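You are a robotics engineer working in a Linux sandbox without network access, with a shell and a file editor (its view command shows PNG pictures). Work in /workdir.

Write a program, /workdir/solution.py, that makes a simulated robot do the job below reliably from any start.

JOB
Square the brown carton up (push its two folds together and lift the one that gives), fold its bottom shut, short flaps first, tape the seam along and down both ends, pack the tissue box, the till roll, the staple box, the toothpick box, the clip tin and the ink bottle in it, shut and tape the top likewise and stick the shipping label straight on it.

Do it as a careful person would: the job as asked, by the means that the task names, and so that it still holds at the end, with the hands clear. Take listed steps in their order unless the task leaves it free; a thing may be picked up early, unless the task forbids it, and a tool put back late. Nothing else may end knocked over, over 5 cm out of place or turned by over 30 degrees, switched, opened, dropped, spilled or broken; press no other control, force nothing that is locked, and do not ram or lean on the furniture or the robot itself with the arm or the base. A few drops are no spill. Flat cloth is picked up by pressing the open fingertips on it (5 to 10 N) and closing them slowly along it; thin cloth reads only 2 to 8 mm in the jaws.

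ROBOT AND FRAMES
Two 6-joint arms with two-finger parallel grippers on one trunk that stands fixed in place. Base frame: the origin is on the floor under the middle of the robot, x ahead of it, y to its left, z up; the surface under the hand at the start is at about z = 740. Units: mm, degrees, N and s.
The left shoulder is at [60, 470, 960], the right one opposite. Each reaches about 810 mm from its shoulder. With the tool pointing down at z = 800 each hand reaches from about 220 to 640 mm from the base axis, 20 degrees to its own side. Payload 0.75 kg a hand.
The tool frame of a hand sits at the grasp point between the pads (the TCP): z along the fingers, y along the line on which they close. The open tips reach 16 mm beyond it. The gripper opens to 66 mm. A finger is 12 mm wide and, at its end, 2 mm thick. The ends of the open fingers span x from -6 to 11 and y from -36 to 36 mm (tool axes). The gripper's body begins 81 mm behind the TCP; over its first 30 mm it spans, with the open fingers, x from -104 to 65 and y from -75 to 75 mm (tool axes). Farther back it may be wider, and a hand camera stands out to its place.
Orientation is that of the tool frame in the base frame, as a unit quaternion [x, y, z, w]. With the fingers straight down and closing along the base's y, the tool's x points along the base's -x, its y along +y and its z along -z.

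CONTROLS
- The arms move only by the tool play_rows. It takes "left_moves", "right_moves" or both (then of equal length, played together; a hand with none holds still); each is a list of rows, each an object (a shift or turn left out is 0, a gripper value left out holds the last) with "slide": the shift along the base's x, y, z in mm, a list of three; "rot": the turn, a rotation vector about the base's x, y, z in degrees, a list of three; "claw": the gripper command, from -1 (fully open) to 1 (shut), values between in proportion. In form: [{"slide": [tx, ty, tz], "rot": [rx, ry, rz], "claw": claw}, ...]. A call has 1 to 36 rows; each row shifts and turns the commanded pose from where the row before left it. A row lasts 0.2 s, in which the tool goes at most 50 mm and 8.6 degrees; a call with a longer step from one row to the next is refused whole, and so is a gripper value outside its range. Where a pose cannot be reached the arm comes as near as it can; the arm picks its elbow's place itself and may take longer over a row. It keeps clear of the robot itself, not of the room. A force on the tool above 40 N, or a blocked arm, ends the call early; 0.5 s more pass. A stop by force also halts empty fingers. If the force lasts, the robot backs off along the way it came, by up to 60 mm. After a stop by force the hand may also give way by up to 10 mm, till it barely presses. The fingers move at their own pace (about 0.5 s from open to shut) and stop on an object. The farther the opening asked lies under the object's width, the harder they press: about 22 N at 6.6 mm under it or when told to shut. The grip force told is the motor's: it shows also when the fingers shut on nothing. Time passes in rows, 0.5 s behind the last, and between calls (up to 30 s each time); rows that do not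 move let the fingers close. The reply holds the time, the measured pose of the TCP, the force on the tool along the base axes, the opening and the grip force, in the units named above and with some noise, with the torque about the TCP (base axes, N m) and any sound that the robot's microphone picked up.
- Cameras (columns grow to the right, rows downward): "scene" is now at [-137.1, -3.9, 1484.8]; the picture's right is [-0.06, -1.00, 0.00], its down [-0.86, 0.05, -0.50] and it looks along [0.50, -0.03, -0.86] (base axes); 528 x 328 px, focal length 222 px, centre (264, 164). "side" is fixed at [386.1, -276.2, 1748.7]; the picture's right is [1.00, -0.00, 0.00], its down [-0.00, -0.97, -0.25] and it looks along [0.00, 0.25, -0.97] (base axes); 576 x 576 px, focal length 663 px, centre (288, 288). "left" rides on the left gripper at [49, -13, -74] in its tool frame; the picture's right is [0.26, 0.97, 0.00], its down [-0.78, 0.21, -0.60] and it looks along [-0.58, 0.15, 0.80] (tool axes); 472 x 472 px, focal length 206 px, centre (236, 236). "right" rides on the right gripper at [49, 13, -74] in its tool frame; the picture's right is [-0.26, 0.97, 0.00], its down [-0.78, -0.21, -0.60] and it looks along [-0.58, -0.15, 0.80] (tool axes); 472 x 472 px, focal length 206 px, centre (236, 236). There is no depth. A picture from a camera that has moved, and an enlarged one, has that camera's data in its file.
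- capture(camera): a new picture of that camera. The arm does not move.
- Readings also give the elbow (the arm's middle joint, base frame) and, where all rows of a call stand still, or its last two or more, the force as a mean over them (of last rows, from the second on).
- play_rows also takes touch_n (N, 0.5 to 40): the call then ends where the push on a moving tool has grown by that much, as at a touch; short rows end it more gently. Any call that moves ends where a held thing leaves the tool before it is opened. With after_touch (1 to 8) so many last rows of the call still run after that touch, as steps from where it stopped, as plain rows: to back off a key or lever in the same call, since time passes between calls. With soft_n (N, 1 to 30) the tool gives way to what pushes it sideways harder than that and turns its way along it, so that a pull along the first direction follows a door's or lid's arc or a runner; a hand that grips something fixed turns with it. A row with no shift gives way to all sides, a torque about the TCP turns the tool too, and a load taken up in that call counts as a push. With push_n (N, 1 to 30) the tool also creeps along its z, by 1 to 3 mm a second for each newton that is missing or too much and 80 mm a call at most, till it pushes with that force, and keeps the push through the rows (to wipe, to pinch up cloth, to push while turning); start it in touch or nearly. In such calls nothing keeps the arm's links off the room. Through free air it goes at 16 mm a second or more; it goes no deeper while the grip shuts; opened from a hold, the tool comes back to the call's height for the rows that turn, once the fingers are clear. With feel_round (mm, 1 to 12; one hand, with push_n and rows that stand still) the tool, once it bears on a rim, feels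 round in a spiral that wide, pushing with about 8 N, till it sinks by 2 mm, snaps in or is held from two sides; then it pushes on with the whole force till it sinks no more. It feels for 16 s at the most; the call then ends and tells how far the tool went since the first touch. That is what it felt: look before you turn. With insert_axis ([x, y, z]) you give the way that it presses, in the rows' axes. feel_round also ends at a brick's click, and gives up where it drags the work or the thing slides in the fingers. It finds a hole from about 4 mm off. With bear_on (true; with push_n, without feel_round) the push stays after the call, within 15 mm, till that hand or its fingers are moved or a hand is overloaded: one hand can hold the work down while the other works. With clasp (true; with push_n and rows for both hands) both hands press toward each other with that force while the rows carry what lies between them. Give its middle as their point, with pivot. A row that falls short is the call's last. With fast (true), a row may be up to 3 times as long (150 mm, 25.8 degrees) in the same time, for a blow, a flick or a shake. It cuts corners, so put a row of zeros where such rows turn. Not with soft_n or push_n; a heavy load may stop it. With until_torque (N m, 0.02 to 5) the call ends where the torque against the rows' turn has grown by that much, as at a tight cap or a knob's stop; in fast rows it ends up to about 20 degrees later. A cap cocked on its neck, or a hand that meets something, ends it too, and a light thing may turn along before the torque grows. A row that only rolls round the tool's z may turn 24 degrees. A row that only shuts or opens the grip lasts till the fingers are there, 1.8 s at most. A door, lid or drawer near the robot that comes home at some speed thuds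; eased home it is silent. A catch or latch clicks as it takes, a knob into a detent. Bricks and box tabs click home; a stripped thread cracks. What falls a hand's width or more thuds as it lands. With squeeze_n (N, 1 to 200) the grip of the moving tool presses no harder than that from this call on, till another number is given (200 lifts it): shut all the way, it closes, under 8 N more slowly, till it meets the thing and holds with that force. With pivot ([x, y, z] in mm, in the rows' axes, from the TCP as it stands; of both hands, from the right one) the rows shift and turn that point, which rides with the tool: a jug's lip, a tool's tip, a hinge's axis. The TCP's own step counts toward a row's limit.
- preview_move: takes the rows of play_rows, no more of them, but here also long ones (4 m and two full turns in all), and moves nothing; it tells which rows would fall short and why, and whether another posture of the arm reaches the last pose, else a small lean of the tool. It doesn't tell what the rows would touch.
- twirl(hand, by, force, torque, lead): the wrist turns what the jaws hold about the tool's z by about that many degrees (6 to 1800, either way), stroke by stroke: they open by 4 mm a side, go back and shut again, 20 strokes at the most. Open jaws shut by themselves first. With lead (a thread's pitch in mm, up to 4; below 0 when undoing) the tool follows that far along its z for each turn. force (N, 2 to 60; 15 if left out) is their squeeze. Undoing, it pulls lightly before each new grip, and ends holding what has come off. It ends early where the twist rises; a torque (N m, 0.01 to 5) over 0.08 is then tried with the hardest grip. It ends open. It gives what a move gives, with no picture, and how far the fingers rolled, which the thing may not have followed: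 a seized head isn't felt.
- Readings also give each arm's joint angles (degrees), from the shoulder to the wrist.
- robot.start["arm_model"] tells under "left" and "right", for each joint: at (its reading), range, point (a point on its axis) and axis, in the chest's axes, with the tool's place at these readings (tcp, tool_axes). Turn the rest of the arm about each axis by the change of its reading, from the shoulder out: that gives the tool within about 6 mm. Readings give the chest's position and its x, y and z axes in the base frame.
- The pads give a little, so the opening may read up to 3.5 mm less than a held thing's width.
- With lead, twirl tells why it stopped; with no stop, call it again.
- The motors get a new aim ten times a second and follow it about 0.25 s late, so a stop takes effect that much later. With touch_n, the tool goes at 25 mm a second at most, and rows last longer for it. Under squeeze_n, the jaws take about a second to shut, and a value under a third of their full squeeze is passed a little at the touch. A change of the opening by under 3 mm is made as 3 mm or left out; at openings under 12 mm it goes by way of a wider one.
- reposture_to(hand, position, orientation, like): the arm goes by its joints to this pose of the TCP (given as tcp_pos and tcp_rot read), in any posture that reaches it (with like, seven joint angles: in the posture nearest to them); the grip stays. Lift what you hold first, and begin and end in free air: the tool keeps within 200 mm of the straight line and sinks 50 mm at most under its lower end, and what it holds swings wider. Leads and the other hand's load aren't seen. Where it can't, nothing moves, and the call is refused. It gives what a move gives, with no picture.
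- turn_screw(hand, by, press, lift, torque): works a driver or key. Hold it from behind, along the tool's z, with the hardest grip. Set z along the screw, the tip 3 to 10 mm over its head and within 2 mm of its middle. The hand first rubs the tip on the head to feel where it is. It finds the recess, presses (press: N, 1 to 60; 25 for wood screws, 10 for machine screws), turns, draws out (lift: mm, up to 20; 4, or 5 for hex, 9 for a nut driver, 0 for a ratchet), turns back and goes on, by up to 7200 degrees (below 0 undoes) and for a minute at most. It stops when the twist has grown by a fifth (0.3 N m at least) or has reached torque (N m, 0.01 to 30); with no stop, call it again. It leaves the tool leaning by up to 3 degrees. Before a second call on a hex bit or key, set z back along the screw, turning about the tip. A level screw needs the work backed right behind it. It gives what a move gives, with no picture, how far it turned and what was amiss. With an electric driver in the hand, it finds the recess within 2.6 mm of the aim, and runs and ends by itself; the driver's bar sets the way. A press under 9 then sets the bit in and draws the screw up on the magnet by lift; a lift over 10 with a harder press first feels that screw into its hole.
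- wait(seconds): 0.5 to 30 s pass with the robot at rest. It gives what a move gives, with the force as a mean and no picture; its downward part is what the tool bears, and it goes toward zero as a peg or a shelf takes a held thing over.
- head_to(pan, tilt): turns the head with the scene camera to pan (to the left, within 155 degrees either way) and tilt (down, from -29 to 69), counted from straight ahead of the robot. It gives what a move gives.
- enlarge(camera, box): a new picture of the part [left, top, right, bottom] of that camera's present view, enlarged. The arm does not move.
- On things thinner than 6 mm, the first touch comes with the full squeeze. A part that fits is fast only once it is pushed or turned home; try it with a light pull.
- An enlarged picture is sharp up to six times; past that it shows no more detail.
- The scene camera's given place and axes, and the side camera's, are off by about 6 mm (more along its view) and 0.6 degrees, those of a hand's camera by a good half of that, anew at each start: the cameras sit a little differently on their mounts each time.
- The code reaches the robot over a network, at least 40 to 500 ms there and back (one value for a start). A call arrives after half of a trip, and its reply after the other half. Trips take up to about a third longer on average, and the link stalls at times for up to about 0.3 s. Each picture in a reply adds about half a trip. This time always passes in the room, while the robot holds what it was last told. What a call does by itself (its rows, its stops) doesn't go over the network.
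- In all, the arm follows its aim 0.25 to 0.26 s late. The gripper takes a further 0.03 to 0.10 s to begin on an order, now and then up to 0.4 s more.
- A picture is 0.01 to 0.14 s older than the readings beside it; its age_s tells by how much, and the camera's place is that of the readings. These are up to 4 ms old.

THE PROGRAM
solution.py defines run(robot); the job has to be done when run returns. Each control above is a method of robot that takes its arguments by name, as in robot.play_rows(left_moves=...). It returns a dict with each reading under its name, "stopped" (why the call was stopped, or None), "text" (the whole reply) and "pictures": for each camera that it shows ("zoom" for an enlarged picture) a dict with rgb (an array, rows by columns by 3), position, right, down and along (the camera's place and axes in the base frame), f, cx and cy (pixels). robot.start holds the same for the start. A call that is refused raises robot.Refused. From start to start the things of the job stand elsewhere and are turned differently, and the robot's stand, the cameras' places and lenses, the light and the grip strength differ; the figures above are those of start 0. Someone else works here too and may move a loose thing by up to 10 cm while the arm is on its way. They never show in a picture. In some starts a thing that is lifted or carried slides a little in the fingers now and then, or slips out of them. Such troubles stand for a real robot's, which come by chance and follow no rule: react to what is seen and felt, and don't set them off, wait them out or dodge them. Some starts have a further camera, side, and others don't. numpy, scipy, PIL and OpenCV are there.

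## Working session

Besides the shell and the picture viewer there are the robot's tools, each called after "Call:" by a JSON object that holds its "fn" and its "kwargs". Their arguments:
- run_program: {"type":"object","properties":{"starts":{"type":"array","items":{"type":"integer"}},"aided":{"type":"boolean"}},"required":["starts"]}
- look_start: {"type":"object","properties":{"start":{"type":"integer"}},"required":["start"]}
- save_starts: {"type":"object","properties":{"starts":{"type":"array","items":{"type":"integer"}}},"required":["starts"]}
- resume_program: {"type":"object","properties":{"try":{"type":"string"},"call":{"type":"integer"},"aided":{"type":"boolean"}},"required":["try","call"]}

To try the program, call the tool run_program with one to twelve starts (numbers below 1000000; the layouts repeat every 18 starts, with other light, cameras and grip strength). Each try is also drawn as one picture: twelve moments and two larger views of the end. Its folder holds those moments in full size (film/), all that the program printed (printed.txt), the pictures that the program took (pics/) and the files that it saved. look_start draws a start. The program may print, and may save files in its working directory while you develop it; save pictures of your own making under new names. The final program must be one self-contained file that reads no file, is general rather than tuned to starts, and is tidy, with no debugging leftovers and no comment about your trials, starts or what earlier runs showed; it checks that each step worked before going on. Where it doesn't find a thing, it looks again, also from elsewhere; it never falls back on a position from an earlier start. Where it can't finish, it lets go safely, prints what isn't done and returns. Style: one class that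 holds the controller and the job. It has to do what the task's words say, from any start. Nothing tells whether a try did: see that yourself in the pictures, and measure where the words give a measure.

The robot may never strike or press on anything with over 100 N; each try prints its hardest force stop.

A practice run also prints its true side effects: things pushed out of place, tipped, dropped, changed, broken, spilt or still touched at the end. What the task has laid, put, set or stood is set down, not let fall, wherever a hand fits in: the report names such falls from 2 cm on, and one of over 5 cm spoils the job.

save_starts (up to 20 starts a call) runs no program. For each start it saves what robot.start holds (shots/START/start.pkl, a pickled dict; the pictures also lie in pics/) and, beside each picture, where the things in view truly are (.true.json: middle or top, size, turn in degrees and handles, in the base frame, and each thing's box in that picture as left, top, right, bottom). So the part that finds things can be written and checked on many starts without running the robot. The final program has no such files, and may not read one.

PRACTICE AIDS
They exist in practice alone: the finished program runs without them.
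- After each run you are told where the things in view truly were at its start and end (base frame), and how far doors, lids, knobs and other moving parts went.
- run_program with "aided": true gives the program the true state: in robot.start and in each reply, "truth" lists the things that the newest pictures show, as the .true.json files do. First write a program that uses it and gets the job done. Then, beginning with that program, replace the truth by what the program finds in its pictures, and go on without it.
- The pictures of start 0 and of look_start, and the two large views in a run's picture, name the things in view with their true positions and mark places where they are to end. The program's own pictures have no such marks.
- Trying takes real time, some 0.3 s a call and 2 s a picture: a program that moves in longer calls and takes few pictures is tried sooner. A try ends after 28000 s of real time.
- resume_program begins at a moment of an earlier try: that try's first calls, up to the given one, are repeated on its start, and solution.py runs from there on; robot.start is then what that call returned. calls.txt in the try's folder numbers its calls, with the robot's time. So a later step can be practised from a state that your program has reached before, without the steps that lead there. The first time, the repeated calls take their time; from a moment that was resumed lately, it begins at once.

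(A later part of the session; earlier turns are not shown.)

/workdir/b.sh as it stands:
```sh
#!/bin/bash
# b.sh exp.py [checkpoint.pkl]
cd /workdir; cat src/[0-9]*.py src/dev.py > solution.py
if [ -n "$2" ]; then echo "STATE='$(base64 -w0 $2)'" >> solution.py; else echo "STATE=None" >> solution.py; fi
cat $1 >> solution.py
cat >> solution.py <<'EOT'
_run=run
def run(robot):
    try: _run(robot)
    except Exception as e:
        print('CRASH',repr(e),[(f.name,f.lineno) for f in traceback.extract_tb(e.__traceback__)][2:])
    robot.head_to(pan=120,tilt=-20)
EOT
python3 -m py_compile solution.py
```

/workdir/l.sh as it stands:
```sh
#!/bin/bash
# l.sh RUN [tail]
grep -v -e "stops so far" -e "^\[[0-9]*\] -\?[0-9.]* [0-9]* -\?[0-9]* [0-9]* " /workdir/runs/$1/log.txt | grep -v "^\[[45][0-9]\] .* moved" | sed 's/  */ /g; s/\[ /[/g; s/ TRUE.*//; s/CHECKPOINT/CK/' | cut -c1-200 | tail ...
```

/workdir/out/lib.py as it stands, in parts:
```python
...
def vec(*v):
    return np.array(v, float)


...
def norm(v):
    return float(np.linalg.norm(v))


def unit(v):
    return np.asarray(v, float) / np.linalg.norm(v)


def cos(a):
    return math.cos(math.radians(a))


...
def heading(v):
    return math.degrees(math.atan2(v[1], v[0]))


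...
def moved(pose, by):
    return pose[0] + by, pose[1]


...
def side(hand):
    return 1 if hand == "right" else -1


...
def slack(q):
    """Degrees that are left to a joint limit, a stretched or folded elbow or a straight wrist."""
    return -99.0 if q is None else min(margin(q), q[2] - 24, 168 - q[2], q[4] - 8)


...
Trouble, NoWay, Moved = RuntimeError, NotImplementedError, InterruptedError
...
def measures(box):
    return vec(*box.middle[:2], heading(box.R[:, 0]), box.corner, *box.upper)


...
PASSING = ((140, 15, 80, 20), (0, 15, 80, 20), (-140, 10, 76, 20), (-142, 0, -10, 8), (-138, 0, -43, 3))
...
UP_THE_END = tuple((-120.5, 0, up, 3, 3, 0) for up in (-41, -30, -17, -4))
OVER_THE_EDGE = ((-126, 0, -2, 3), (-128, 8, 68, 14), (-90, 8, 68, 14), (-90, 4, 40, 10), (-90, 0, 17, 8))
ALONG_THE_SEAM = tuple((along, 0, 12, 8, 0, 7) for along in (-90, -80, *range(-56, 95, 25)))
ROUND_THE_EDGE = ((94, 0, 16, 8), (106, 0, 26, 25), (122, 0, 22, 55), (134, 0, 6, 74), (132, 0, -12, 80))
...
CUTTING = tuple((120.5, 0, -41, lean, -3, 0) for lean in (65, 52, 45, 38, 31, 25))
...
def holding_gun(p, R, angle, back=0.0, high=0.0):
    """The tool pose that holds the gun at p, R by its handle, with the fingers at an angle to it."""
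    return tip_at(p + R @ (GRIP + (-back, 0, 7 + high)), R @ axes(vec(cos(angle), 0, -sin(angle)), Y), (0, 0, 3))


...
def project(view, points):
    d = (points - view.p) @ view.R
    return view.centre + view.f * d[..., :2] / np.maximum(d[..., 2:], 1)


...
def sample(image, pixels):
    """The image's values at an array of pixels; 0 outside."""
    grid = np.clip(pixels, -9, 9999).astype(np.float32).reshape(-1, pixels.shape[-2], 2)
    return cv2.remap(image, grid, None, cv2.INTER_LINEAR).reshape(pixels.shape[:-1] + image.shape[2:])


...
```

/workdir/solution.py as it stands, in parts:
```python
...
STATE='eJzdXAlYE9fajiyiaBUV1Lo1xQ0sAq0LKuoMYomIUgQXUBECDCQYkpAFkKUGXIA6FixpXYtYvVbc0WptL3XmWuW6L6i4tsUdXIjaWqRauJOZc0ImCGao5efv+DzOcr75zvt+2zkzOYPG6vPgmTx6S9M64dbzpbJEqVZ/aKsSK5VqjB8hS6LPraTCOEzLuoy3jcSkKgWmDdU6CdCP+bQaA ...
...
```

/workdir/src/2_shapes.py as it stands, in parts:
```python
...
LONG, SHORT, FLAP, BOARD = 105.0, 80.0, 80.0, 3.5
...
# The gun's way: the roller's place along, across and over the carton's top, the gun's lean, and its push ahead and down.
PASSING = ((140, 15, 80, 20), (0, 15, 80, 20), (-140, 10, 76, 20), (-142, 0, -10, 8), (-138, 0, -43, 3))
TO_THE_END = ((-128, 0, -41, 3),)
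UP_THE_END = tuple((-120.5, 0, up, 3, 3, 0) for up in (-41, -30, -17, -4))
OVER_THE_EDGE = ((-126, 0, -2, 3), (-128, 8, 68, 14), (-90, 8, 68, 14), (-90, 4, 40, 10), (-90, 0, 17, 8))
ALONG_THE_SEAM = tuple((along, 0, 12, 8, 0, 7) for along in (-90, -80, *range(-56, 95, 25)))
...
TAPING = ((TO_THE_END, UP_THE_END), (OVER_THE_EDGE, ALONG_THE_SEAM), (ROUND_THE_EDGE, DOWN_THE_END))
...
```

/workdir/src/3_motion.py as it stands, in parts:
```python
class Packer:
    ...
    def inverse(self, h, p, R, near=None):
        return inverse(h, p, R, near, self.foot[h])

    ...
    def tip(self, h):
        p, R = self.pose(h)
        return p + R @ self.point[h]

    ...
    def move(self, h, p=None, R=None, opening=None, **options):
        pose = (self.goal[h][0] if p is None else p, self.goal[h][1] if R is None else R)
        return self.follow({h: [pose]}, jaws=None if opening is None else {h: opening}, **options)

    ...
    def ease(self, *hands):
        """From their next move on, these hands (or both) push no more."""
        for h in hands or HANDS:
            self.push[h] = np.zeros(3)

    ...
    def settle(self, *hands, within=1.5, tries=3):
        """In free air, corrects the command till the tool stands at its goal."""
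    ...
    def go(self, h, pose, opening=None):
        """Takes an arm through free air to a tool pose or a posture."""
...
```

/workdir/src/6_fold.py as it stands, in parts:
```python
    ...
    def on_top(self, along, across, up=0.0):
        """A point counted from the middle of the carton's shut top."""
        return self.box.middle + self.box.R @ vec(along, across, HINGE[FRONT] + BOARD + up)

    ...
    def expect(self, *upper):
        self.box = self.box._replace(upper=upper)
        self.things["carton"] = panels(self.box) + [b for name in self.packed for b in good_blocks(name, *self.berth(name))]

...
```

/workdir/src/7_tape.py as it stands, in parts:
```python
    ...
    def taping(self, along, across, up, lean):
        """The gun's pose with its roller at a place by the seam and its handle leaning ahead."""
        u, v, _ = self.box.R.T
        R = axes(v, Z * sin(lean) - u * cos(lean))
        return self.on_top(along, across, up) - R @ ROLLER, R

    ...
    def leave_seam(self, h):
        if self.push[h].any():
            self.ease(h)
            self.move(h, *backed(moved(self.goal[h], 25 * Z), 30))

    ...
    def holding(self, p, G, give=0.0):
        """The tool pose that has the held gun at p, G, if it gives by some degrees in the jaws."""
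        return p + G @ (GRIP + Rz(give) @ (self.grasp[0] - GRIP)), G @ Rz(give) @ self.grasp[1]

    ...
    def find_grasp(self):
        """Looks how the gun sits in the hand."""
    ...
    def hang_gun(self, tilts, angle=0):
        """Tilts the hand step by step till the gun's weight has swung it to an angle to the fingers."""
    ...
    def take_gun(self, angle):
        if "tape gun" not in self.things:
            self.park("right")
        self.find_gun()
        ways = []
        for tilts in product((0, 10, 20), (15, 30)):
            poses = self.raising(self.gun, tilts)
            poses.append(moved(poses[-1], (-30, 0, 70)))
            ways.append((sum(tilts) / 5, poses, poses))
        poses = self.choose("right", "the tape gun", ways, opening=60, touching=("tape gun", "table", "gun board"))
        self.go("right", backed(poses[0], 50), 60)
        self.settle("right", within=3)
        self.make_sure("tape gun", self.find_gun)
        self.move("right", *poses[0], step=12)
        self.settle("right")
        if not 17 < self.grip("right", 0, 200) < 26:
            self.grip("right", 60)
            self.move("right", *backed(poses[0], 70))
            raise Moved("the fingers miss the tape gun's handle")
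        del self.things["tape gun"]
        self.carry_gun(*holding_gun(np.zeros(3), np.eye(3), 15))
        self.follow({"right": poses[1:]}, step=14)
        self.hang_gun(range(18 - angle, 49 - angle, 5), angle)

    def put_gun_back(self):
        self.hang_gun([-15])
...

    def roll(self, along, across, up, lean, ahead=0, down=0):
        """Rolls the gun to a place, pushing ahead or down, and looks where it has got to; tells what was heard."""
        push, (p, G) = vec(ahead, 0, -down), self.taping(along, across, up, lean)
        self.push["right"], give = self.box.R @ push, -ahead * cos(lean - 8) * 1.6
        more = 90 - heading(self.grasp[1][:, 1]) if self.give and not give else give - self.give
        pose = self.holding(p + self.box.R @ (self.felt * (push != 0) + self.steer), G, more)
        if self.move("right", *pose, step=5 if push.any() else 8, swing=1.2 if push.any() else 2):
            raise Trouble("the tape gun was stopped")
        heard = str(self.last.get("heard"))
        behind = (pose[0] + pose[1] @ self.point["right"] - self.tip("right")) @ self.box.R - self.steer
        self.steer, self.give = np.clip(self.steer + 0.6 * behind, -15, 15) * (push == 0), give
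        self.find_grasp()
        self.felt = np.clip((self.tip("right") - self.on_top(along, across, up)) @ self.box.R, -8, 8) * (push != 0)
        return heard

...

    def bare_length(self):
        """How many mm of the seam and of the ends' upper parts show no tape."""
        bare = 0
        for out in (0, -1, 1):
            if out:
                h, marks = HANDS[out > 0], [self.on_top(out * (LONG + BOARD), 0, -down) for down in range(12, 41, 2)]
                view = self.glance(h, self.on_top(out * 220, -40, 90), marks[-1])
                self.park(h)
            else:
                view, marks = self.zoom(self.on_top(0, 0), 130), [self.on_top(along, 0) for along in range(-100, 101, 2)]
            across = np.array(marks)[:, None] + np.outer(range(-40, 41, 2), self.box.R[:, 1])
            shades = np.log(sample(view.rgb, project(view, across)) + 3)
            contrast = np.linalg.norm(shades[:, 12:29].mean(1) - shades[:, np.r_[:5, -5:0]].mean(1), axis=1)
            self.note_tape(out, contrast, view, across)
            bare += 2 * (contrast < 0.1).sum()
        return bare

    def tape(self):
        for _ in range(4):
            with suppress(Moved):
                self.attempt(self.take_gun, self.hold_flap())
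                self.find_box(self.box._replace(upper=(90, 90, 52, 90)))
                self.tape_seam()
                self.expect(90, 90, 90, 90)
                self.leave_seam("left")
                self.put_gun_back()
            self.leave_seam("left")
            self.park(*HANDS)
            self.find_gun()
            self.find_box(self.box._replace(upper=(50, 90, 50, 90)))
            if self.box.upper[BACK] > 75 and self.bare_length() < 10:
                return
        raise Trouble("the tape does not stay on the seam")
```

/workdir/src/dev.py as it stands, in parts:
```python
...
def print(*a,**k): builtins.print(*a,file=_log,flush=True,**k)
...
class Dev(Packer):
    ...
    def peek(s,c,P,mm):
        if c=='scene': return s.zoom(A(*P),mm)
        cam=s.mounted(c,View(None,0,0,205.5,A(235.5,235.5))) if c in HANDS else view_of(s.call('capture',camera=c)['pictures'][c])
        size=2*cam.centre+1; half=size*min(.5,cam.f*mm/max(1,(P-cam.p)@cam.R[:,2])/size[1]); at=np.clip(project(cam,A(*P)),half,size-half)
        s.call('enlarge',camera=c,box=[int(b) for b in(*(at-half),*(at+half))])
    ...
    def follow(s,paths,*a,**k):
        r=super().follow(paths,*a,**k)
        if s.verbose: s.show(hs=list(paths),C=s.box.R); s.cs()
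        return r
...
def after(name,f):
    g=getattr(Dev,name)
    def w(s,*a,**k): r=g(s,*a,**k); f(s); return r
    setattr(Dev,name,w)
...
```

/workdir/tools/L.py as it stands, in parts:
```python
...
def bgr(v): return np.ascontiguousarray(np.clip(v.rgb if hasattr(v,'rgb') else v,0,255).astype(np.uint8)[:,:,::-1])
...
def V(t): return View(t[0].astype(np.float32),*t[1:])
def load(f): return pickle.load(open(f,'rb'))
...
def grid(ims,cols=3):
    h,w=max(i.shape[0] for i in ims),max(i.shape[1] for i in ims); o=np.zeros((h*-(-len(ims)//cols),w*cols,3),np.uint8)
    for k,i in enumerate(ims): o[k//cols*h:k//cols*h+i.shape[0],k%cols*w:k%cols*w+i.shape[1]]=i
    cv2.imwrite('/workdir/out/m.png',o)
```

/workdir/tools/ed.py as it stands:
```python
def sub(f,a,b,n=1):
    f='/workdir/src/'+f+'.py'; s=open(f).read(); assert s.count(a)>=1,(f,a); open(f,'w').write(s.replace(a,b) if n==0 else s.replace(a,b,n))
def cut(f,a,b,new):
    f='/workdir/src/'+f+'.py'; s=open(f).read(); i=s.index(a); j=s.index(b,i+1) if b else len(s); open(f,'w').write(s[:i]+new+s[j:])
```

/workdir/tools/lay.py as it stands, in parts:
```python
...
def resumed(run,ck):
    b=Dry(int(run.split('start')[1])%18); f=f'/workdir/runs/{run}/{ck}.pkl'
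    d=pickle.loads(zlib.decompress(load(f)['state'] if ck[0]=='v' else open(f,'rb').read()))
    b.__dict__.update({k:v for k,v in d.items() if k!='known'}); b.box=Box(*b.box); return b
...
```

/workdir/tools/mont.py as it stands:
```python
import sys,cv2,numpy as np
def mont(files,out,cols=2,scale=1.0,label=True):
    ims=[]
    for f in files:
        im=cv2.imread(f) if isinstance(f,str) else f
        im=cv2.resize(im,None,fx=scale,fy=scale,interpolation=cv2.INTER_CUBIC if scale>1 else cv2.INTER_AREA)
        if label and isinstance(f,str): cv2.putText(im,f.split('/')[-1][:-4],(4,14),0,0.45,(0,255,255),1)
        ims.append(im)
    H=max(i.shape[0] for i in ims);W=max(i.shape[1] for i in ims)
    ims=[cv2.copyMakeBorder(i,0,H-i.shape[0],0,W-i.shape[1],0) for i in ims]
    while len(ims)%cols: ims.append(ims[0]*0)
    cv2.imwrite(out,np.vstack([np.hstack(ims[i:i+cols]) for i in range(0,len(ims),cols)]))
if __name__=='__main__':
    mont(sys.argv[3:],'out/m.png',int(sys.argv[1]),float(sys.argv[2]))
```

```bash
cd /workdir && cat > /tmp/a.py <<'E'
exec(open('/workdir/tools/lay.py').read())
for run in('113_start70','113_start59','113_start65','113_start68','110_start47'):
    f=sorted(glob.glob(f'/workdir/runs/{run}/v_*_held.pkl'))[6]
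    b=resumed(run,f.split('/')[-1][:-4])
    print(run,np.round(measures(b.box)[:3]))
    for a in(-35,-45):
        print('  ',a,[int(slack(b.inverse('right',*holding_gun(*b.taping(*s[:4]),a,18)))) for s in PASSING+UP_THE_END[::3]+OVER_THE_EDGE+((-128,8,68,24),(-120.5,0,-4,6))+ALONG_THE_SEAM[::7]+ROUND_THE_EDGE[2:]+CUTTING[:4:3]])
E
python3 /tmp/a.py
```

```text
113_start70 [ 402. -191.  -88.]
   -35 [45, 42, 14, 16, 14, 22, 2, -7, -7, 17, 20, 25, 34, 16, 27, 51, 45, 35, 33, 44, 52]
   -45 [58, 52, 29, 30, 29, 34, 23, 19, 19, 31, 34, 38, 44, 30, 39, 55, 48, 42, 39, 38, 43]
113_start59 [ 365. -198.  -86.]
   -35 [44, 47, 27, 30, 29, 35, 22, 19, 18, 29, 32, 36, 42, 30, 38, 51, 39, 30, 29, 39, 49]
   -45 [57, 58, 38, 41, 40, 45, 35, 32, 31, 41, 43, 47, 51, 41, 48, 56, 47, 37, 35, 37, 42]
113_start65 [ 367. -201.  -86.]
   -35 [44, 47, 27, 30, 29, 35, 22, 19, 17, 29, 32, 36, 42, 30, 38, 51, 39, 30, 29, 39, 49]
   -45 [57, 58, 38, 40, 40, 44, 35, 32, 31, 41, 43, 46, 51, 41, 48, 56, 47, 37, 35, 37, 41]
113_start68 [ 356. -200.  -87.]
   -35 [44, 47, 29, 31, 30, 36, 23, 20, 19, 31, 33, 38, 44, 31, 39, 50, 38, 30, 29, 39, 47]
   -45 [57, 57, 39, 41, 40, 45, 35, 33, 32, 42, 44, 47, 52, 41, 49, 58, 45, 36, 34, 35, 40]
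110_start47 [ 377. -195.  -85.]
   -35 [44, 46, 25, 28, 28, 33, 20, 17, 14, 27, 30, 34, 40, 28, 36, 52, 40, 31, 30, 40, 52]
   -45 [57, 56, 37, 39, 39, 43, 33, 31, 29, 39, 41, 45, 49, 40, 46, 55, 49, 38, 36, 40, 44]
```

```bash
cd /workdir && for r in 113_start59 113_start68 113_start71 113_start72 113_start60 110_start47 110_start50 110_start51; do grep -A8 "grip right 2" runs/$r/log.txt | sed 's/  */ /g; s/\[ /[/g' | awk '/grip/{printf "\n%s N:", $5} /grasp/{match($0,/a=[-0-9]+/); a=substr($0,RSTART+2,RLENGTH-2); match($0,/pin \[[-0-9]+/); printf " %s(%s)", a, substr($0,RSTART+5,RLENGTH-5)}'; done
```

```text
15.0 N:
14.1 N:
14.7 N:
33.1 N: -14(-8) -17(-7) -22(-9) -27(-9) -33(-10) -38(-11) -51(-13) -52(-15)
14.2 N:
14.1 N:
33.1 N: 3(-8) -2(-8) -7(-8) -11(-9) -17(-8) -22(-10) -27(-14) -27(-16)
14.1 N:
14.8 N:
14.3 N:
33.2 N: -13(-6) -19(-12) -24(-15) -29(-15) -34(-17) -45(-16) -45(-18) -44(-21)
14.8 N:
14.4 N:
33.3 N: 1(3) -3(1) -8(1) -13(1) -18(2) -21(-15) -21(-17) -21(-17)
14.3 N:
14.2 N:
13.9 N:
33.2 N: -15(-8) -19(-9) -24(-9) -29(-9) -34(-8) -46(-14) -47(-15) -47(-15)
14.7 N:
33.0 N: 2(-7) -3(-9) -8(-8)
14.2 N:
14.7 N:
13.9 N:
33.1 N: -19(-1) -27(-11) -33(-12) -37(-12) -41(-12) -41(-15) -40(-18)
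14.2 N:
13.3 N:
32.8 N: -7(-7) -13(-12) -18(-14) -20(-13) -20(-15) -20(-14)
14.9 N:
14.2 N:
14.1 N:
32.7 N: -15(-9) -20(-8) -29(-8) -34(-9) -37(-13) -37(-12) -35(-15)
32.6 N:
33.5 N:
32.7 N:
33.6 N: -15(-7) -21(-13) -27(-15) -32(-17) -38(-12) -42(-14) -49(-15)
32.5 N:
9.0 N:
27.2 N:
27.5 N:
26.6 N:
26.5 N: -14(-2) -20(-3) -24(-9) -30(-9) -35(-10) -48(-13) -49(-15)
26.5 N:
7.9 N:
8.3 N:
26.8 N:
26.6 N:
27.1 N: -9(-10) -7(-15) -12(-13) -16(-13) -22(-14) -33(-13) -34(-15)
33.0 N:
33.0 N:
32.8 N:
33.1 N: -15(-1) -19(-1) -25(-7) -30(-11) -36(-13) -44(-15) -44(-16)
32.7 N:
33.1 N:
33.0 N: 1(-2) -4(-3) -8(-2) -14(-2) -19(-4) -24(-16) -24(-18)
```

```bash
cd /workdir && cat > /tmp/e.py <<'E'
exec(open('/workdir/tools/ed.py').read())
f='src/2_shapes.py'
sub(f,'PASSING = ((140, 15, 80, 20), (0, 15, 80, 20), (-140, 10, 76, 20), (-142, 0, -10, 8), (-138, 0, -43, 3))','PASSING = ((140, 15, 80, 20), (0, 15, 80, 22), (-140, 10, 76, 29), (-142, 0, -10, 14), (-138, 0, -43, 8))')
sub(f,'TO_THE_END = ((-128, 0, -41, 3),)','TO_THE_END = ((-128, 0, -41, 6),)')
sub(f,'UP_THE_END = tuple((-120.5, 0, up, 3, 3, 0) for up in (-41, -30, -17, -4))','UP_THE_END = tuple((-120.5, *step, 3, 0) for step in ((0, -41, 6), (3, -30, 6), (3, -18, 7), (3, -7, 8)))')
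sub(f,'OVER_THE_EDGE = ((-126, 0, -2, 3), (-128, 8, 68, 14), (-90, 8, 68, 14), (-90, 4, 40, 10), (-90, 0, 17, 8))','OVER_THE_EDGE = ((-126, 0, -5, 10), (-128, 8, 68, 26), (-90, 8, 68, 18), (-90, 4, 40, 12), (-90, 0, 17, 8))')
f='src/7_tape.py'
sub(f,'''        self.hang_gun(range(18 - angle, 49 - angle, 5), angle)
''','''        self.hang_gun(range(18 - angle, 49 - angle, 5), angle)
        self.hang_gun([-angle])
''')
cut(f,'    def roll(self','    def bare_length','''    def reaching(self, along, across, up, lean):
        """As taping, but the handle leans farther ahead where the arm would be stretched."""
        while lean < 40 and slack(self.inverse("right", *self.holding(*self.taping(along, across, up, lean)))) < 8:
            lean += 2
        return self.taping(along, across, up, lean)

    def pass_gun(self, steps):
        self.follow({"right": [self.holding(*self.reaching(*step)) for step in steps]}, step=18)

    def roll(self, along, across, up, lean, ahead=0, down=0):
        """Rolls the gun to a place, pushing ahead or down, and looks where it has got to; tells what was heard."""
        push, (p, G) = vec(ahead, 0, -down), self.reaching(along, across, up, lean)
        self.push["right"], give = self.box.R @ push, -ahead * cos(lean - 8) * 1.6
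        more = 90 - heading(self.grasp[1][:, 1]) if self.give and not give else give - self.give
        pose = self.holding(p + self.box.R @ (self.felt * (push != 0) + self.steer), G, more)
        if self.move("right", *pose, step=5 if push.any() else 8, swing=1.2 if push.any() else 2):
            raise Moved("the tape gun was stopped")
        heard = str(self.last.get("heard"))
        behind = (pose[0] + pose[1] @ self.point["right"] - self.tip("right")) @ self.box.R - self.steer
        self.steer, self.give = np.clip(self.steer + 0.6 * behind, -15, 15) * (push == 0), give
        self.find_grasp()
        off = (self.tip("right") - self.on_top(along, across, up)) @ self.box.R * (push != 0)
        if norm(off) > 25:
            raise Moved("the roller has slipped off the carton")
        self.felt = np.clip(off, -8, 8)
        return heard

    def lay_tape(self, steps):
        """Rolls the gun along. Where no tape is heard to unroll, it presses as hard as the grip bears and tries to either side."""
        def unrolls(step, firm, aside):
            return "rip" in self.roll(*np.multiply(step, (1, 1, 1, 1, firm, firm)) + (0, aside, 0, 0, 0, 0))

        laid, firm = steps[0][:3] if unrolls(steps[0], 0.55, 0) else np.inf, 1
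        for step in steps:
            for harder, aside in ((0, 0), (0.3, 0), (0.3, 0), (0, 5), (0, -5)):
                strain = math.degrees(math.acos(self.grasp[1][1, 1]))
                firm = np.clip(firm + (harder if strain < 7 else -0.15 * (strain > 8.5)), 0.6, 1.6)
                laid = step[:3] if unrolls(step, firm, aside) else laid
                if norm(np.subtract(step[:3], laid)) < 24:
                    break
            if norm(np.subtract(step[:3], laid)) > 45:
                raise Moved("no tape comes off the gun")

    def tape_seam(self):
        """Rolls the tape up the left end, along the seam and down the right end, and cuts it."""
        self.go("right", self.holding(*self.taping(*PASSING[0])))
        for steps in (PASSING[1:3], PASSING[3:]):
            self.settle("right", within=2)
            self.find_grasp()
            self.pass_gun(steps)
        self.settle("right", within=1)
        self.find_grasp()
        self.felt, self.steer, self.give = np.zeros(3), np.zeros(3), 0
        for free, laying in TAPING:
            for step in free:
                self.roll(*step)
            self.lay_tape(laying)
        for step in CUTTING:
            if self.roll(*step).endswith("snap"):
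                break
        self.expect(90, 90, 90, 90)

    def lift_gun(self):
        """Takes the gun off the carton and past its right end."""
        along = (self.tip("right") - self.box.middle) @ self.box.R[:, 0]
        self.ease("right")
        if along > LONG:
            self.follow({"right": [moved(self.goal["right"], self.box.R @ by) for by in ((35, 0, 10), (80, 0, 60))]})
        else:
            self.pass_gun(PASSING[-2::-1] if along < -LONG else ((along, 0, 80, 15), PASSING[0]))

''')
sub(f,'''                self.tape_seam()
                self.expect(90, 90, 90, 90)
                self.leave_seam("left")
                self.put_gun_back()
''','''                self.tape_seam()
            if len(self.held["right"]):
                with suppress(Moved):
                    self.lift_gun()
                    self.leave_seam("left")
                    self.put_gun_back()
''')
E
cat tools/ed.py; python3 /tmp/e.py; grep -n "def bare_length" src/7_tape.py; grep CHECKPOINT runs/113_start{70,65,60,67}/log.txt
```

```text
def sub(f,a,b,n=1):
    f='/workdir/src/'+f+'.py'; s=open(f).read(); assert s.count(a)>=1,(f,a); open(f,'w').write(s.replace(a,b) if n==0 else s.replace(a,b,n))
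def cut(f,a,b,new):
    f='/workdir/src/'+f+'.py'; s=open(f).read(); i=s.index(a); j=s.index(b,i+1) if b else len(s); open(f,'w').write(s[:i]+new+s[j:])
173:    def bare_length(self):
runs/113_start70/log.txt:CHECKPOINT 67 square_up t=108
runs/113_start70/log.txt:CHECKPOINT 155 shut t=313
runs/113_start70/log.txt:CHECKPOINT 206 tape t=432
runs/113_start65/log.txt:CHECKPOINT 66 square_up t=94
runs/113_start65/log.txt:CHECKPOINT 125 shut t=231
runs/113_start65/log.txt:CHECKPOINT 179 tape t=335
runs/113_start60/log.txt:CHECKPOINT 64 square_up t=91
runs/113_start60/log.txt:CHECKPOINT 132 shut t=233
runs/113_start60/log.txt:CHECKPOINT 182 tape t=326
runs/113_start60/log.txt:CHECKPOINT 311 turn_over t=514
runs/113_start60/log.txt:CHECKPOINT 334 pack t=573
runs/113_start67/log.txt:CHECKPOINT 69 square_up t=111
runs/113_start67/log.txt:CHECKPOINT 141 shut t=278
runs/113_start67/log.txt:CHECKPOINT 199 tape t=401
runs/113_start67/log.txt:CHECKPOINT 330 turn_over t=636
runs/113_start67/log.txt:CHECKPOINT 350 pack t=700Traceback (most recent call last):
  File "/tmp/e.py", line 3, in <module>
    sub(f,'PASSING = ((140, 15, 80, 20), (0, 15, 80, 20), (-140, 10, 76, 20), (-142, 0, -10, 8), (-138, 0, -43, 3))','PASSING = ((140, 15, 80, 20), (0, 15, 80, 22), (-140, 10, 76, 29), (-142, 0, -10, 14), (-138, 0, -43, 8))')
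    ~~~^^^^^^^^^^^^^^^^^^^^^^^^^^^^^^^^^^^^^^^^^^^^^^^^^^^^^^^^^^^^^^^^^^^^^^^^^^^^^^^^^^^^^^^^^^^^^^^^^^^^^^^^^^^^^^^^^^^^^^^^^^^^^^^^^^^^^^^^^^^^^^^^^^^^^^^^^^^^^^^^^^^^^^^^^^^^^^^^^^^^^^^^^^^^^^^^^^^^^^^^^^^^^^^^^^^^^^^^^^
  File "<string>", line 2, in sub
FileNotFoundError: [Errno 2] No such file or directory: '/workdir/src/src/2_shapes.py.py'
```

```bash
cd /workdir && sed -i "s#f='src/2_shapes.py'#f='2_shapes'#; s#f='src/7_tape.py'#f='7_tape'#" /tmp/e.py && python3 /tmp/e.py && cat > e.py <<'E'
def run(robot):
    b=Dev(robot,STATE)
    f=Dev.roll; once=[1]
    def g(s,*a):
        r=f(s,*a)
        if a[0]==-6 and once and once.pop(): raise Moved('test')
        return r
    Dev.roll=g
    after('lift_gun',lambda s:s.peek('scene',s.on_top(60,0),220))
    b.tape(); print('DONE')
E
./b.sh e.py runs/113_start70/ck_206.pkl
```

```text
(no output)
```

Call:
{"fn": "resume_program", "kwargs": {"try": "113_start70", "call": 206, "aided": true}}

```text
start 70: the program ran to its end; ended at 845 s after 228 calls; force stops 0; side effects: none; picture: runs/119_start70/film.png
truly, at the start (base frame, mm): tissue box middle [549.0, 165.0, 768.0], turned -105.0 degrees; brown carton inside top [495.0, -169.0, 823.0], turned -109.0 degrees; till roll middle [398.0, 206.0, 776.0], turned 165.0 degrees; staple box middle [574.0, 259.0, 761.0], turned -105.0 degrees; toothpick box middle [423.0, 300.0, 763.0], turned -105.0 degrees; clip tin middle [499.0, 279.0, 762.0], turned 165.0 degrees; ink bottle middle [473.0, 186.0, 779.0], turned 165.0 degrees; shipping label middle [443.0, 75.0, 823.0], turned 165.0 degrees; brown carton left bottom flap middle [463.0, -132.0, 748.0], turned to 0.0 degrees (shut 90.0, open 0.0); brown carton front bottom flap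 middle [451.0, -154.0, 742.0], turned to 0.0 degrees (shut 90.0, open 0.0); label feeder middle [437.0, 50.0, 785.0], turned 165.0 degrees; brown carton back bottom flap middle [400.0, -306.0, 751.0], turned to 0.0 degrees (shut 90.0, open 0.0); goods board middle [464.0, 152.0, 744.0], turned 165.0 degrees; brown carton left wall middle [545.0, -159.0, 748.0], turned to 2.0 degrees (shut 90.0, open 0.0); brown carton back wall middle [487.0, -335.0, 751.0], turned to 178.0 degrees (shut 90.0, open 0.0); brown carton left top flap middle [628.0, -187.0, 748.0], turned to 0.0 degrees (shut 90.0, open 0.0)
truly, at the end (base frame, mm): brown carton middle [316.0, -182.0, 871.0], turned -90.0 degrees; tissue box middle [549.0, 165.0, 768.0], turned -105.0 degrees; brown carton inside top [398.0, -182.0, 916.0], turned -90.0 degrees; till roll middle [398.0, 206.0, 776.0], turned 165.0 degrees; staple box middle [574.0, 259.0, 761.0], turned -105.0 degrees; toothpick box middle [423.0, 300.0, 763.0], turned -105.0 degrees; clip tin middle [499.0, 279.0, 762.0], turned 165.0 degrees; ink bottle middle [473.0, 186.0, 779.0], turned 165.0 degrees; shipping label middle [443.0, 75.0, 823.0], turned 165.0 degrees; brown carton right wall middle [398.0, -292.0, 871.0], turned to 87.7 degrees (shut 90.0, open 0.0); brown carton right bottom flap middle [399.0, -251.0, 918.0], turned to 90.0 degrees (shut 90.0, open 0.0); red tape gun middle [519.0, -568.0, 777.0], turned 11.0 degrees; brown carton right top flap middle [397.0, -292.0, 784.0], turned to 0.2 degrees (shut 90.0, open 0.0); tape gun board middle [530.0, -568.0, 744.0], turned -79.0 degrees; brown carton front bottom flap middle [357.0, -182.0, 922.0], turned to 90.3 degrees (shut 90.0, open 0.0); brown carton back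 bottom flap middle [439.0, -188.0, 922.0], turned to 90.2 degrees (shut 90.0, open 0.0)
truly, parts that move: brown carton left bottom flap turns from 90 (shut) to 0 (open) degrees: 0 at the start, 0 to 97.3 on the way, 90 at the end; brown carton front bottom flap turns from 90 (shut) to 0 (open) degrees: 0 at the start, -2.8 to 90.3 on the way, 90.3 at the end; brown carton back bottom flap turns from 90 (shut) to 0 (open) degrees: 0 at the start, -7.9 to 90.3 on the way, 90.2 at the end; brown carton left wall turns from 90 (shut) to 0 (open) degrees: 2 at the start, 2 to 134.7 on the way, 87.7 at the end; brown carton back wall turns from 90 (shut) to 0 (open) degrees: 178 at the start, 45.3 to 178 on the way, 92.3 at the end; brown carton left top flap turns from 90 (shut) to 0 (open) degrees: 0 at the start, 0 to 0 on the way, -0 at the end; brown carton back top flap turns from 90 (shut) to 0 (open) degrees: 0 at the start, 0 to 4.1 on the way, 0.3 at the end; brown carton front top flap turns from 90 (shut) to 0 (open) degrees: 0 at the start, -2.4 to 2.8 on the way, 1.6 at the end
```

```bash
cd /workdir && cat > t.sh <<'E'
#!/bin/bash
# compact taping log
r=${1:-$(ls /workdir/runs | tail -1)}
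sed 's/  */ /g; s/\[ /[/g; s/ q=0[.0-9]*//; s/ st \[[^]]*\]//; s/^\[[0-9]*\] //; s/ lean [-0-9]*//; s/ TRUE \[[-0-9]* \([-0-9]*\) [-0-9]*\]/ T\1/; s/ pin \[\([-0-9]*\)[^]]*\]/ p\1/; s/ wag / /; s/ at / /; s/[][]//g; s/120.5/W/' /workdir/runs/$r/log.txt | cut -c1-120
E
chmod +x t.sh; ./t.sh | tr '\n' '|'
```

```text
RESYNC left -0.7 1.9 -3.2 1. 1.9 -2. |grip right 21.6 26.3|grasp 355 235 -49 a=-17 p-8 -1 0 T238|grasp 355 240 -46 a=-21 p-8 -1 0 T243|grasp 356 242 -46 a=-26 p-10 -1 0 T244|grasp 357 244 -46 a=-31 p-10 -1 0 T245|grasp 403 102 -88 a=-30 p-12 -1 0 T100|grasp 138 14 79 a=-30 p-15 -1 0 T11|grasp -140 7 72 a=-31 p-16 0 0 T4|grasp -135 1 -47 a=-31 p-14 0 0 T0|-128 0 -41 6 0 0 -127 10 -44 a=-29 p-17 -1 0 T7 |-W 0 -41 6 1.65 0 -121 3 -39 a=-29 p-16 0 -3 T1 |-W 0 -41 6 3 0 -119 10 -38 a=-28 p-16 0 -6 T8 rip|-W 3 -30 6 3 0 -119 0 -33 a=-28 p-16 1 -6 T-1 rip|-W 3 -18 7 3 0 -120 1 -18 a=-28 p-15 1 -6 T0 rip|-W 3 -7 8 3 0 -120 2 -12 a=-28 p-17 1 -7 T0 |-126 0 -5 10 0 0 -127 -2 -11 a=-27 p-19 0 0 T-5 |-128 8 68 26 0 0 -129 4 64 a=-28 p-19 -1 -1 T-1 |-90 8 68 18 0 0 -88 10 74 a=-28 p-18 0 0 T7 |-90 4 40 12 0 0 -90 4 45 a=-27 p-18 -1 0 T2 |-90 0 17 8 0 0 -90 0 19 a=-27 p-18 -1 0 T-2 |-90 0 12 8 0 3.85 -89 2 12 a=-27 p-18 -1 0 T-1 rip|-90 0 12 8 0 7 -88 0 11 a=-28 p-18 -1 0 T-3 |-80 0 12 8 0 7 -83 0 11 a=-27 p-18 -1 0 T-3 |-56 0 12 8 0 7 -61 -5 12 a=-28 p-17 -1 0 T-7 rip|-31 0 12 8 0 7 -33 -4 12 a=-28 p-17 -1 0 T-5 rip|-6 0 12 8 0 7 -6 0 12 a=-28 p-17 -2 0 T-2 rip| 285 HEARD snap|grasp 396 -142 -62 a=-13 p-14 -1 0 T-143|tape gun 519 -562 11 moved 10 err 1 6 1 z 748 tilt 0|box U 405 -190 -90 87 88 89 90 89 off 6 0 0 0 err -1 3 1 0 -3 -1 -1 -1 dz -1|grip right 21.6 26.3|grasp 352 237 -58 a=-25 p-12 -1 0 T241|grasp 350 250 -52 a=-26 p-13 0 0 T254|grasp 352 250 -51 a=-32 p-12 -1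 0 T253|grasp 351 250 -49 a=-37 p-13 0 0 T253|grasp 400 106 -92 a=-37 p-14 -1 0 T108|box U 400 -189 -89 87 88 91 89 88x2 off -5 1 1 0 err -3 4 2 -1 -2 1 -2 -2 dz -1|grasp 137 13 79 a=-37 p-16 -1 0 T10|grasp -139 11 73 a=-37 p-19 -1 0 T4|grasp -137 -2 -42 a=-37 p-16 0 0 T-6|-128 0 -41 6 0 0 -130 -2 -41 a=-36 p-16 0 0 T-5 |-W 0 -41 6 1.65 0 -121 0 -41 a=-36 p-16 -1 -2 T-3 |-W 0 -41 6 3 0 -122 18 -43 a=-33 p-18 0 -6 T14 rip|-W 3 -30 6 3 0 -123 8 -31 a=-33 p-19 1 -6 T3 rip|-W 3 -18 7 3 0 -123 3 -20 a=-33 p-20 1 -6 T-4 rip|-W 3 -7 8 3 0 -123 1 -6 a=-33 p-20 1 -6 T-5 |-126 0 -5 10 0 0 -133 -6 -13 a=-34 p-21 0 -1 T-12 |-128 8 68 26 0 0 -128 6 66 a=-33 p-21 -1 0 T-1 |-90 8 68 18 0 0 -89 8 71 a=-34 p-20 0 0 T4 |-90 4 40 12 0 0 -89 6 42 a=-33 p-20 0 0 T1 |-90 0 17 8 0 0 -88 0 18 a=-34 p-20 0 0 T-5 |-90 0 12 8 0 3.85 -88 2 11 a=-33 p-21 -1 0 T-4 rip|-90 0 12 8 0 7 -89 2 11 a=-32 p-21 -1 1 T-4 |-80 0 12 8 0 7 -86 3 10 a=-31 p-21 -1 1 T-4 |-56 0 12 8 0 7 -61 -1 11 a=-31 p-21 -1 0 T-7 rip|-31 0 12 8 0 7 -35 -3 11 a=-31 p-20 0 0 T-8 rip|-6 0 12 8 0 7 -8 -4 12 a=-32 p-19 -1 0 T-7 rip|19 0 12 8 0 7 21 0 11 a=-32 p-19 -1 0 T-3 rip|44 0 12 8 0 7 45 0 12 a=-31 p-19 -1 0 T-2 rip|69 0 12 8 0 7 67 2 12 a=-32 p-18 -1 0 T0 rip|94 0 12 8 0 7 92 0 12 a=-32 p-18 0 0 T-1 rip|94 0 16 8 0 0 105 6 15 a=-31 p-17 -1 0 T5 |106 0 26 25 0 0 102 1 27 a=-32 p-19 -1 0 T-1 |122 0 22 55 0 0 119 6 25 a=-32 p-19 -1 0 T3 |134 0 6 74 0 0 137 2 4 a=-32 p-19 -1 0 T-1 |132 0 -12 80 0 0 133 1 -12 a=-32 p-19 -1 0 T-2 |W 0 -12 80 -2.475 0 119 0 -14 a=-32 p-20 -1 2 T-3 |W 0 -12 80 -4.5 0 119 6 -21 a=-30 p-20 -3 5 T3 rip|W 0 -22 80 -4.5 0 118 6 -22 a=-30 p-20 -2 5 T3 |W 0 -32 80 -4.5 0 116 -2 -30 a=-30 p-20 -3 5 T-3 |W 0 -41 80 -4.5 0 117 0 -42 a=-30 p-20 -3 5 T-2 rip|W 0 -41 65 -3 0 116 2 -41 a=-30 p-19 -3 5 T-1 |W 0 -41 52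 -3 0 116 3 -39 a=-30 p-19 -2 6 T-1 |W 0 -41 45 -3 0 120 7 -43 a=-30 p-19 -1 7 T2 |W 0 -41 38 -3 0 119 1 -41 a=-30 p-19 -2 8 T-3 snap|grasp 399 -119 -72 a=-11 p-17 -2 0 T-118|box U 398 -182 -89 88 89 90 90 89x2 off -2 7 0 1 err 0 3 1 0 -2 0 0 -1 dz -1|tape 999999999999999999999 99997643 53333322|DONE|
```

```bash
cd /workdir && grep -h "\] tape [0-9]" runs/*/log.txt | cut -d' ' -f3- | sed 's/999999999999999999999/T/' | tr '\n' '|'; ls runs/119_start70/d_*tape*; cat tools/L.py
```

```text
T 77777766 55443333|T 54444443 66555555|T 44556676 99988765|T 55665555 99888777|T 45555555 99999999|T 76665665 99999888|T 68999998 77575554|T 33333333 54445544|T 55555554 99999999|T 75556556 99999999|T 99997643 53333322|runs/119_start70/d_0427_tape.pkl
runs/119_start70/d_0430_tape.pkl
runs/119_start70/d_0433_tape.pkl
import glob,pickle,json,sys,os,time
sys.path.insert(0,'/workdir/tools')
from mont import mont
_src=''.join(open(f).read() for f in sorted(glob.glob('/workdir/src/[0-9]*.py')))
open('/workdir/out/lib.py','w').write(_src)
exec(compile(_src,'/workdir/out/lib.py','exec'))
np.set_printoptions(precision=1,suppress=True,linewidth=200)
A=vec
def bgr(v): return np.ascontiguousarray(np.clip(v.rgb if hasattr(v,'rgb') else v,0,255).astype(np.uint8)[:,:,::-1])
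def dots(im,uv,col=(0,255,0),r=1):
    for q in np.reshape(uv,(-1,2)):
        if abs(q).max()<5000: cv2.circle(im,(int(round(q[0]*8)),int(round(q[1]*8))),int(r*8),col,-1,cv2.LINE_AA,3)
    return im
def V(t): return View(t[0].astype(np.float32),*t[1:])
def load(f): return pickle.load(open(f,'rb'))
def draw(im,view,solids,col=(0,255,0),clutter=((),()),step=5,k=1):
    m,n,o=seen_edges(view,solids,step,clutter); return dots(im,(project(view,placed(solids,m))+.5)*k-.5,col,.7)
def big(v,k): return cv2.resize(bgr(v),None,fx=k,fy=k,interpolation=cv2.INTER_CUBIC)
def tag(im,t): cv2.putText(im,str(t),(3,15),0,.5,(0,255,255)); return im
import zlib
class Off(Packer):
    def __init__(s,f):
        d=load(f); s.d=d; s.__dict__.update(pickle.loads(zlib.decompress(d['state']))); s.view=V(d['view']); s.args=d['args']
        if 'box' in s.__dict__: s.box=Box(*s.box)
        s.fits=[]
    def zoom(s,*a): return s.view
    def see(s,*a): return s.view
    def views(s,*a): yield s.view
    def locate(s,name,view,shape,*a,**k):
        r=super().locate(name,view,shape,*a,**k); s.fits.append((r[0],r[1],shape)); return r
    def pic(s,k=1):
        q,x,shape=max(s.fits,key=lambda f:f[0]); return tag(draw(big(s.view,k),s.view,shape(x),k=k),f'{q:.2f}')
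def grid(ims,cols=3):
    h,w=max(i.shape[0] for i in ims),max(i.shape[1] for i in ims); o=np.zeros((h*-(-len(ims)//cols),w*cols,3),np.uint8)
    for k,i in enumerate(ims): o[k//cols*h:k//cols*h+i.shape[0],k%cols*w:k%cols*w+i.shape[1]]=i
    cv2.imwrite('/workdir/out/m.png',o)
```

```bash
cd /workdir && cat > /tmp/a.py <<'E'
exec(open('/workdir/tools/L.py').read())
ims=[]
for f in sorted(glob.glob('runs/119_start70/d_*tape*'))[1:]+sorted(glob.glob('runs/113_start71/d_*tape*'))[4:]:
    d=load(f); v=V(d['view']); m=d['marks']
    P=m[0,20]+np.arange(-22,70,.5)[:,None,None]*-Z+np.arange(-70,70,.5)[None,:,None]*unit(m[0,-1]-m[0,0])
    im=sample(v.rgb,project(v,P)); ims.append(bgr(im*140/im.mean()))
    sh=np.log(sample(v.rgb,project(v,m))+3); print(np.round(100*(sh[:,12:29].mean(1)-sh[:,np.r_[:5,-5:0]].mean(1)).mean(0)),np.round(100*(sh[:,:5].mean((0,1))-sh[:,-5:].mean((0,1)))))
grid(ims,4)
E
python3 /tmp/a.py
```

```text
[22. 18. 27.] [ 1. -0. -2.]
[ 11.  -1. -13.] [-3. -2. -2.]
[16.  4. -4.] [-8. -6. -5.]
[21.  9. -4.] [-7. -5. -4.]
```

View /workdir/out/m.png

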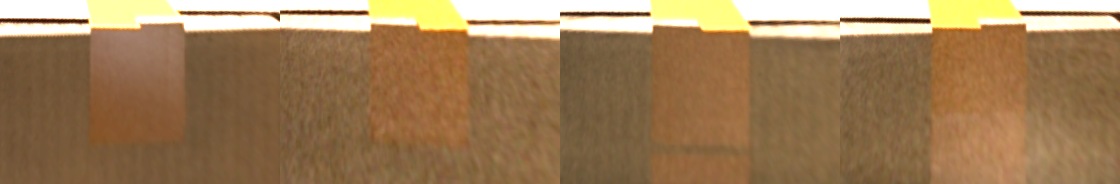

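```bash
cd /workdir && sed -i 's/contrast < 0.1)/contrast < 0.07)/; s/range(12, 41, 2)/range(12, 47, 2)/' src/7_tape.py && grep -v "stops so far" runs/113_start71/log.txt | sed -n '76,92p' | sed 's/  */ /g; s/\[ /[/g' | cut -c1-130; sed -n '392,404p' runs/113_start71/calls.txt | cut -c1-110; echo; ./l.sh 113_start60 8; echo; ./l.sh 113_start67 22 | cut -c1-130
```

```text
[318] grip right 4.0 14.8
CHECKPOINT 322 pack t=614
 [341] STOP stopped in row 7 (left hand): the held thing left the tool; the commanded pose is now the measured one
[341] RESYNC left [2.9 7.2 -11.4 2.2 3.1 -7.4]
[346] staple box [340 90 90] q=0.41x3 moved 134 err [-11 -18 -86] z 748 tilt 90
[350] toothpick box [327 62 2] q=0.61 moved 4 err [-7 -1 1] z 748 tilt 0
[354] closer l stap [-11 1 -1 5] q=0.28
[386] staple box [347 140 -4] q=0.62x12 moved 51 err [-7 7 1] z 748 tilt 90
[387] clip tin [325 170 0] q=0.45 moved 24 err [-7 -2 87] z 748 tilt 0
[389] tissue box [415 227 3] q=0.40 moved 1 err [-8 -2 0] z 748 tilt 0
[390] toothpick box [320 64 5] q=0.62 moved 8 err [-7 -1 1] z 748 tilt 0
[394] closer l stap [-4 -15 -1 -3] q=0.28
 [401] STOP stopped in row 1 (left hand): the force on the tool passed its limit at 55 N (the readings are from after the 
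[401] RESYNC left [0. 4.6 0.6 0.2 -2.9 -0.2]
[407] staple box [344 123 173] q=0.56 moved 18 err [-6 -1 0] z 748 tilt 0
[408] clip tin [326 179 0] q=0.55 moved 9 err [-6 -1 89] z 748 tilt 0
[423] held l clip [-1 2 0 -4] q=0.51
392 720.6 s play_rows
393 721.9 s play_rows
394 722.2 s capture
395 723.6 s play_rows
396 724.7 s play_rows
397 725.7 s play_rows
398 726.7 s play_rows
399 728.1 s play_rows
400 729.1 s play_rows
401 730.3 s play_rows
402 736.0 s play_rows
403 737.8 s play_rows
404 739.4 s play_rows

[334] box U [414 -266 -95 90 1 0 0 0] q=0.71x2 off [-6 4 0 0] err [-1 -4 -1 0 0 0 0 0] dz -0
CK 334 pack t=573
[345] closer l stap [-3 4 -1 -6] q=0.56
[353] held l stap [1 -1 -1 3] q=0.59
[364] staple box [319 -23 141] q=0.62 moved 4 err [1 -4 0] z 740 tilt 0
[372] closer right staple box MOVED q=0.05
[378] staple box [342 -109 142] q=0.63x2 moved 89 err [0 -4 0] z 740 tilt 0
CRASH RuntimeError('the right arm finds no clear way') [('pack', 1904), ('pack_next', 1891), ('stow', 1877), ('carry', 1817), ('go', 949), ('route', 941)]

[224] grasp at [365 242 -50] lean 1 a=-31 pin [-13 -2 -1] wag [0 0] q=0.66
[226] grasp at [366 242 -48] lean 1 a=-36 pin [-13 -1 -3] wag [0 0] q=0.66
[230] grasp at [136 -6 77] lean 20 a=-41 pin [-16 -2 -3] wag [-1 0] q=0.67
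[234] grasp at [-142 9 76] lean 20 a=-40 pin [-17 -3 0] wag [-1 0] q=0.67
[239] grasp at [-140 1 -47] lean 3 a=-39 pin [-19 -3 1] wag [-1 0] q=0.65
[313] grasp at [380 -137 -70] lean -1 a=-12 pin [-19 2 -1] wag [-2 0] q=0.67
[321] tape gun [450 -593 15] q=0.57 moved 17 err [-1 3 1] z 748 tilt 0
[324] RESYNC left [-0.2 -0.9 -0.5 -0.9 0.7 2.2]
[330] tape 999999999999999999999 55665555 99888777
CK 330 turn_over t=636
[346] grip right 3.8 16.0
[350] box U [410 -357 -95 91 3 1 0 0] q=0.63x2 off [-5 3 0 0] err [0 1 0 0 2 1 0 0] dz -0
CK 350 pack t=700
[373] held l clip [-1 2 0 -1] q=0.44
[381] clip tin [574 416 0] q=0.48 moved 5 err [-3 2 -45] z 740 tilt 0
[393] staple box [717 191 85] q=0.48 moved 17 err [-3 2 0] z 748 tilt 0
[406] staple box [741 194 103] q=0.41 moved 24 err [8 4 1] z 748 tilt 0
[412] RESYNC left [0.2 -0.9 2.7 -0.8 -1.9 -0.4]
[428] held l ink [3 -1 0 1] q=0.50
[435] RESYNC left [-0.7 0.7 -2.1 0.2 1.7 0.2]
[438] staple box [729 192 101] q=0.49 moved 11 err [-4 2 -1] z 748 tilt 0
CRASH RuntimeError('the ink bottle is not to be seen') [('pack', 1902), ('find_good', 1113), ('seek', 2097), ('seek', 1084), ('sea
```

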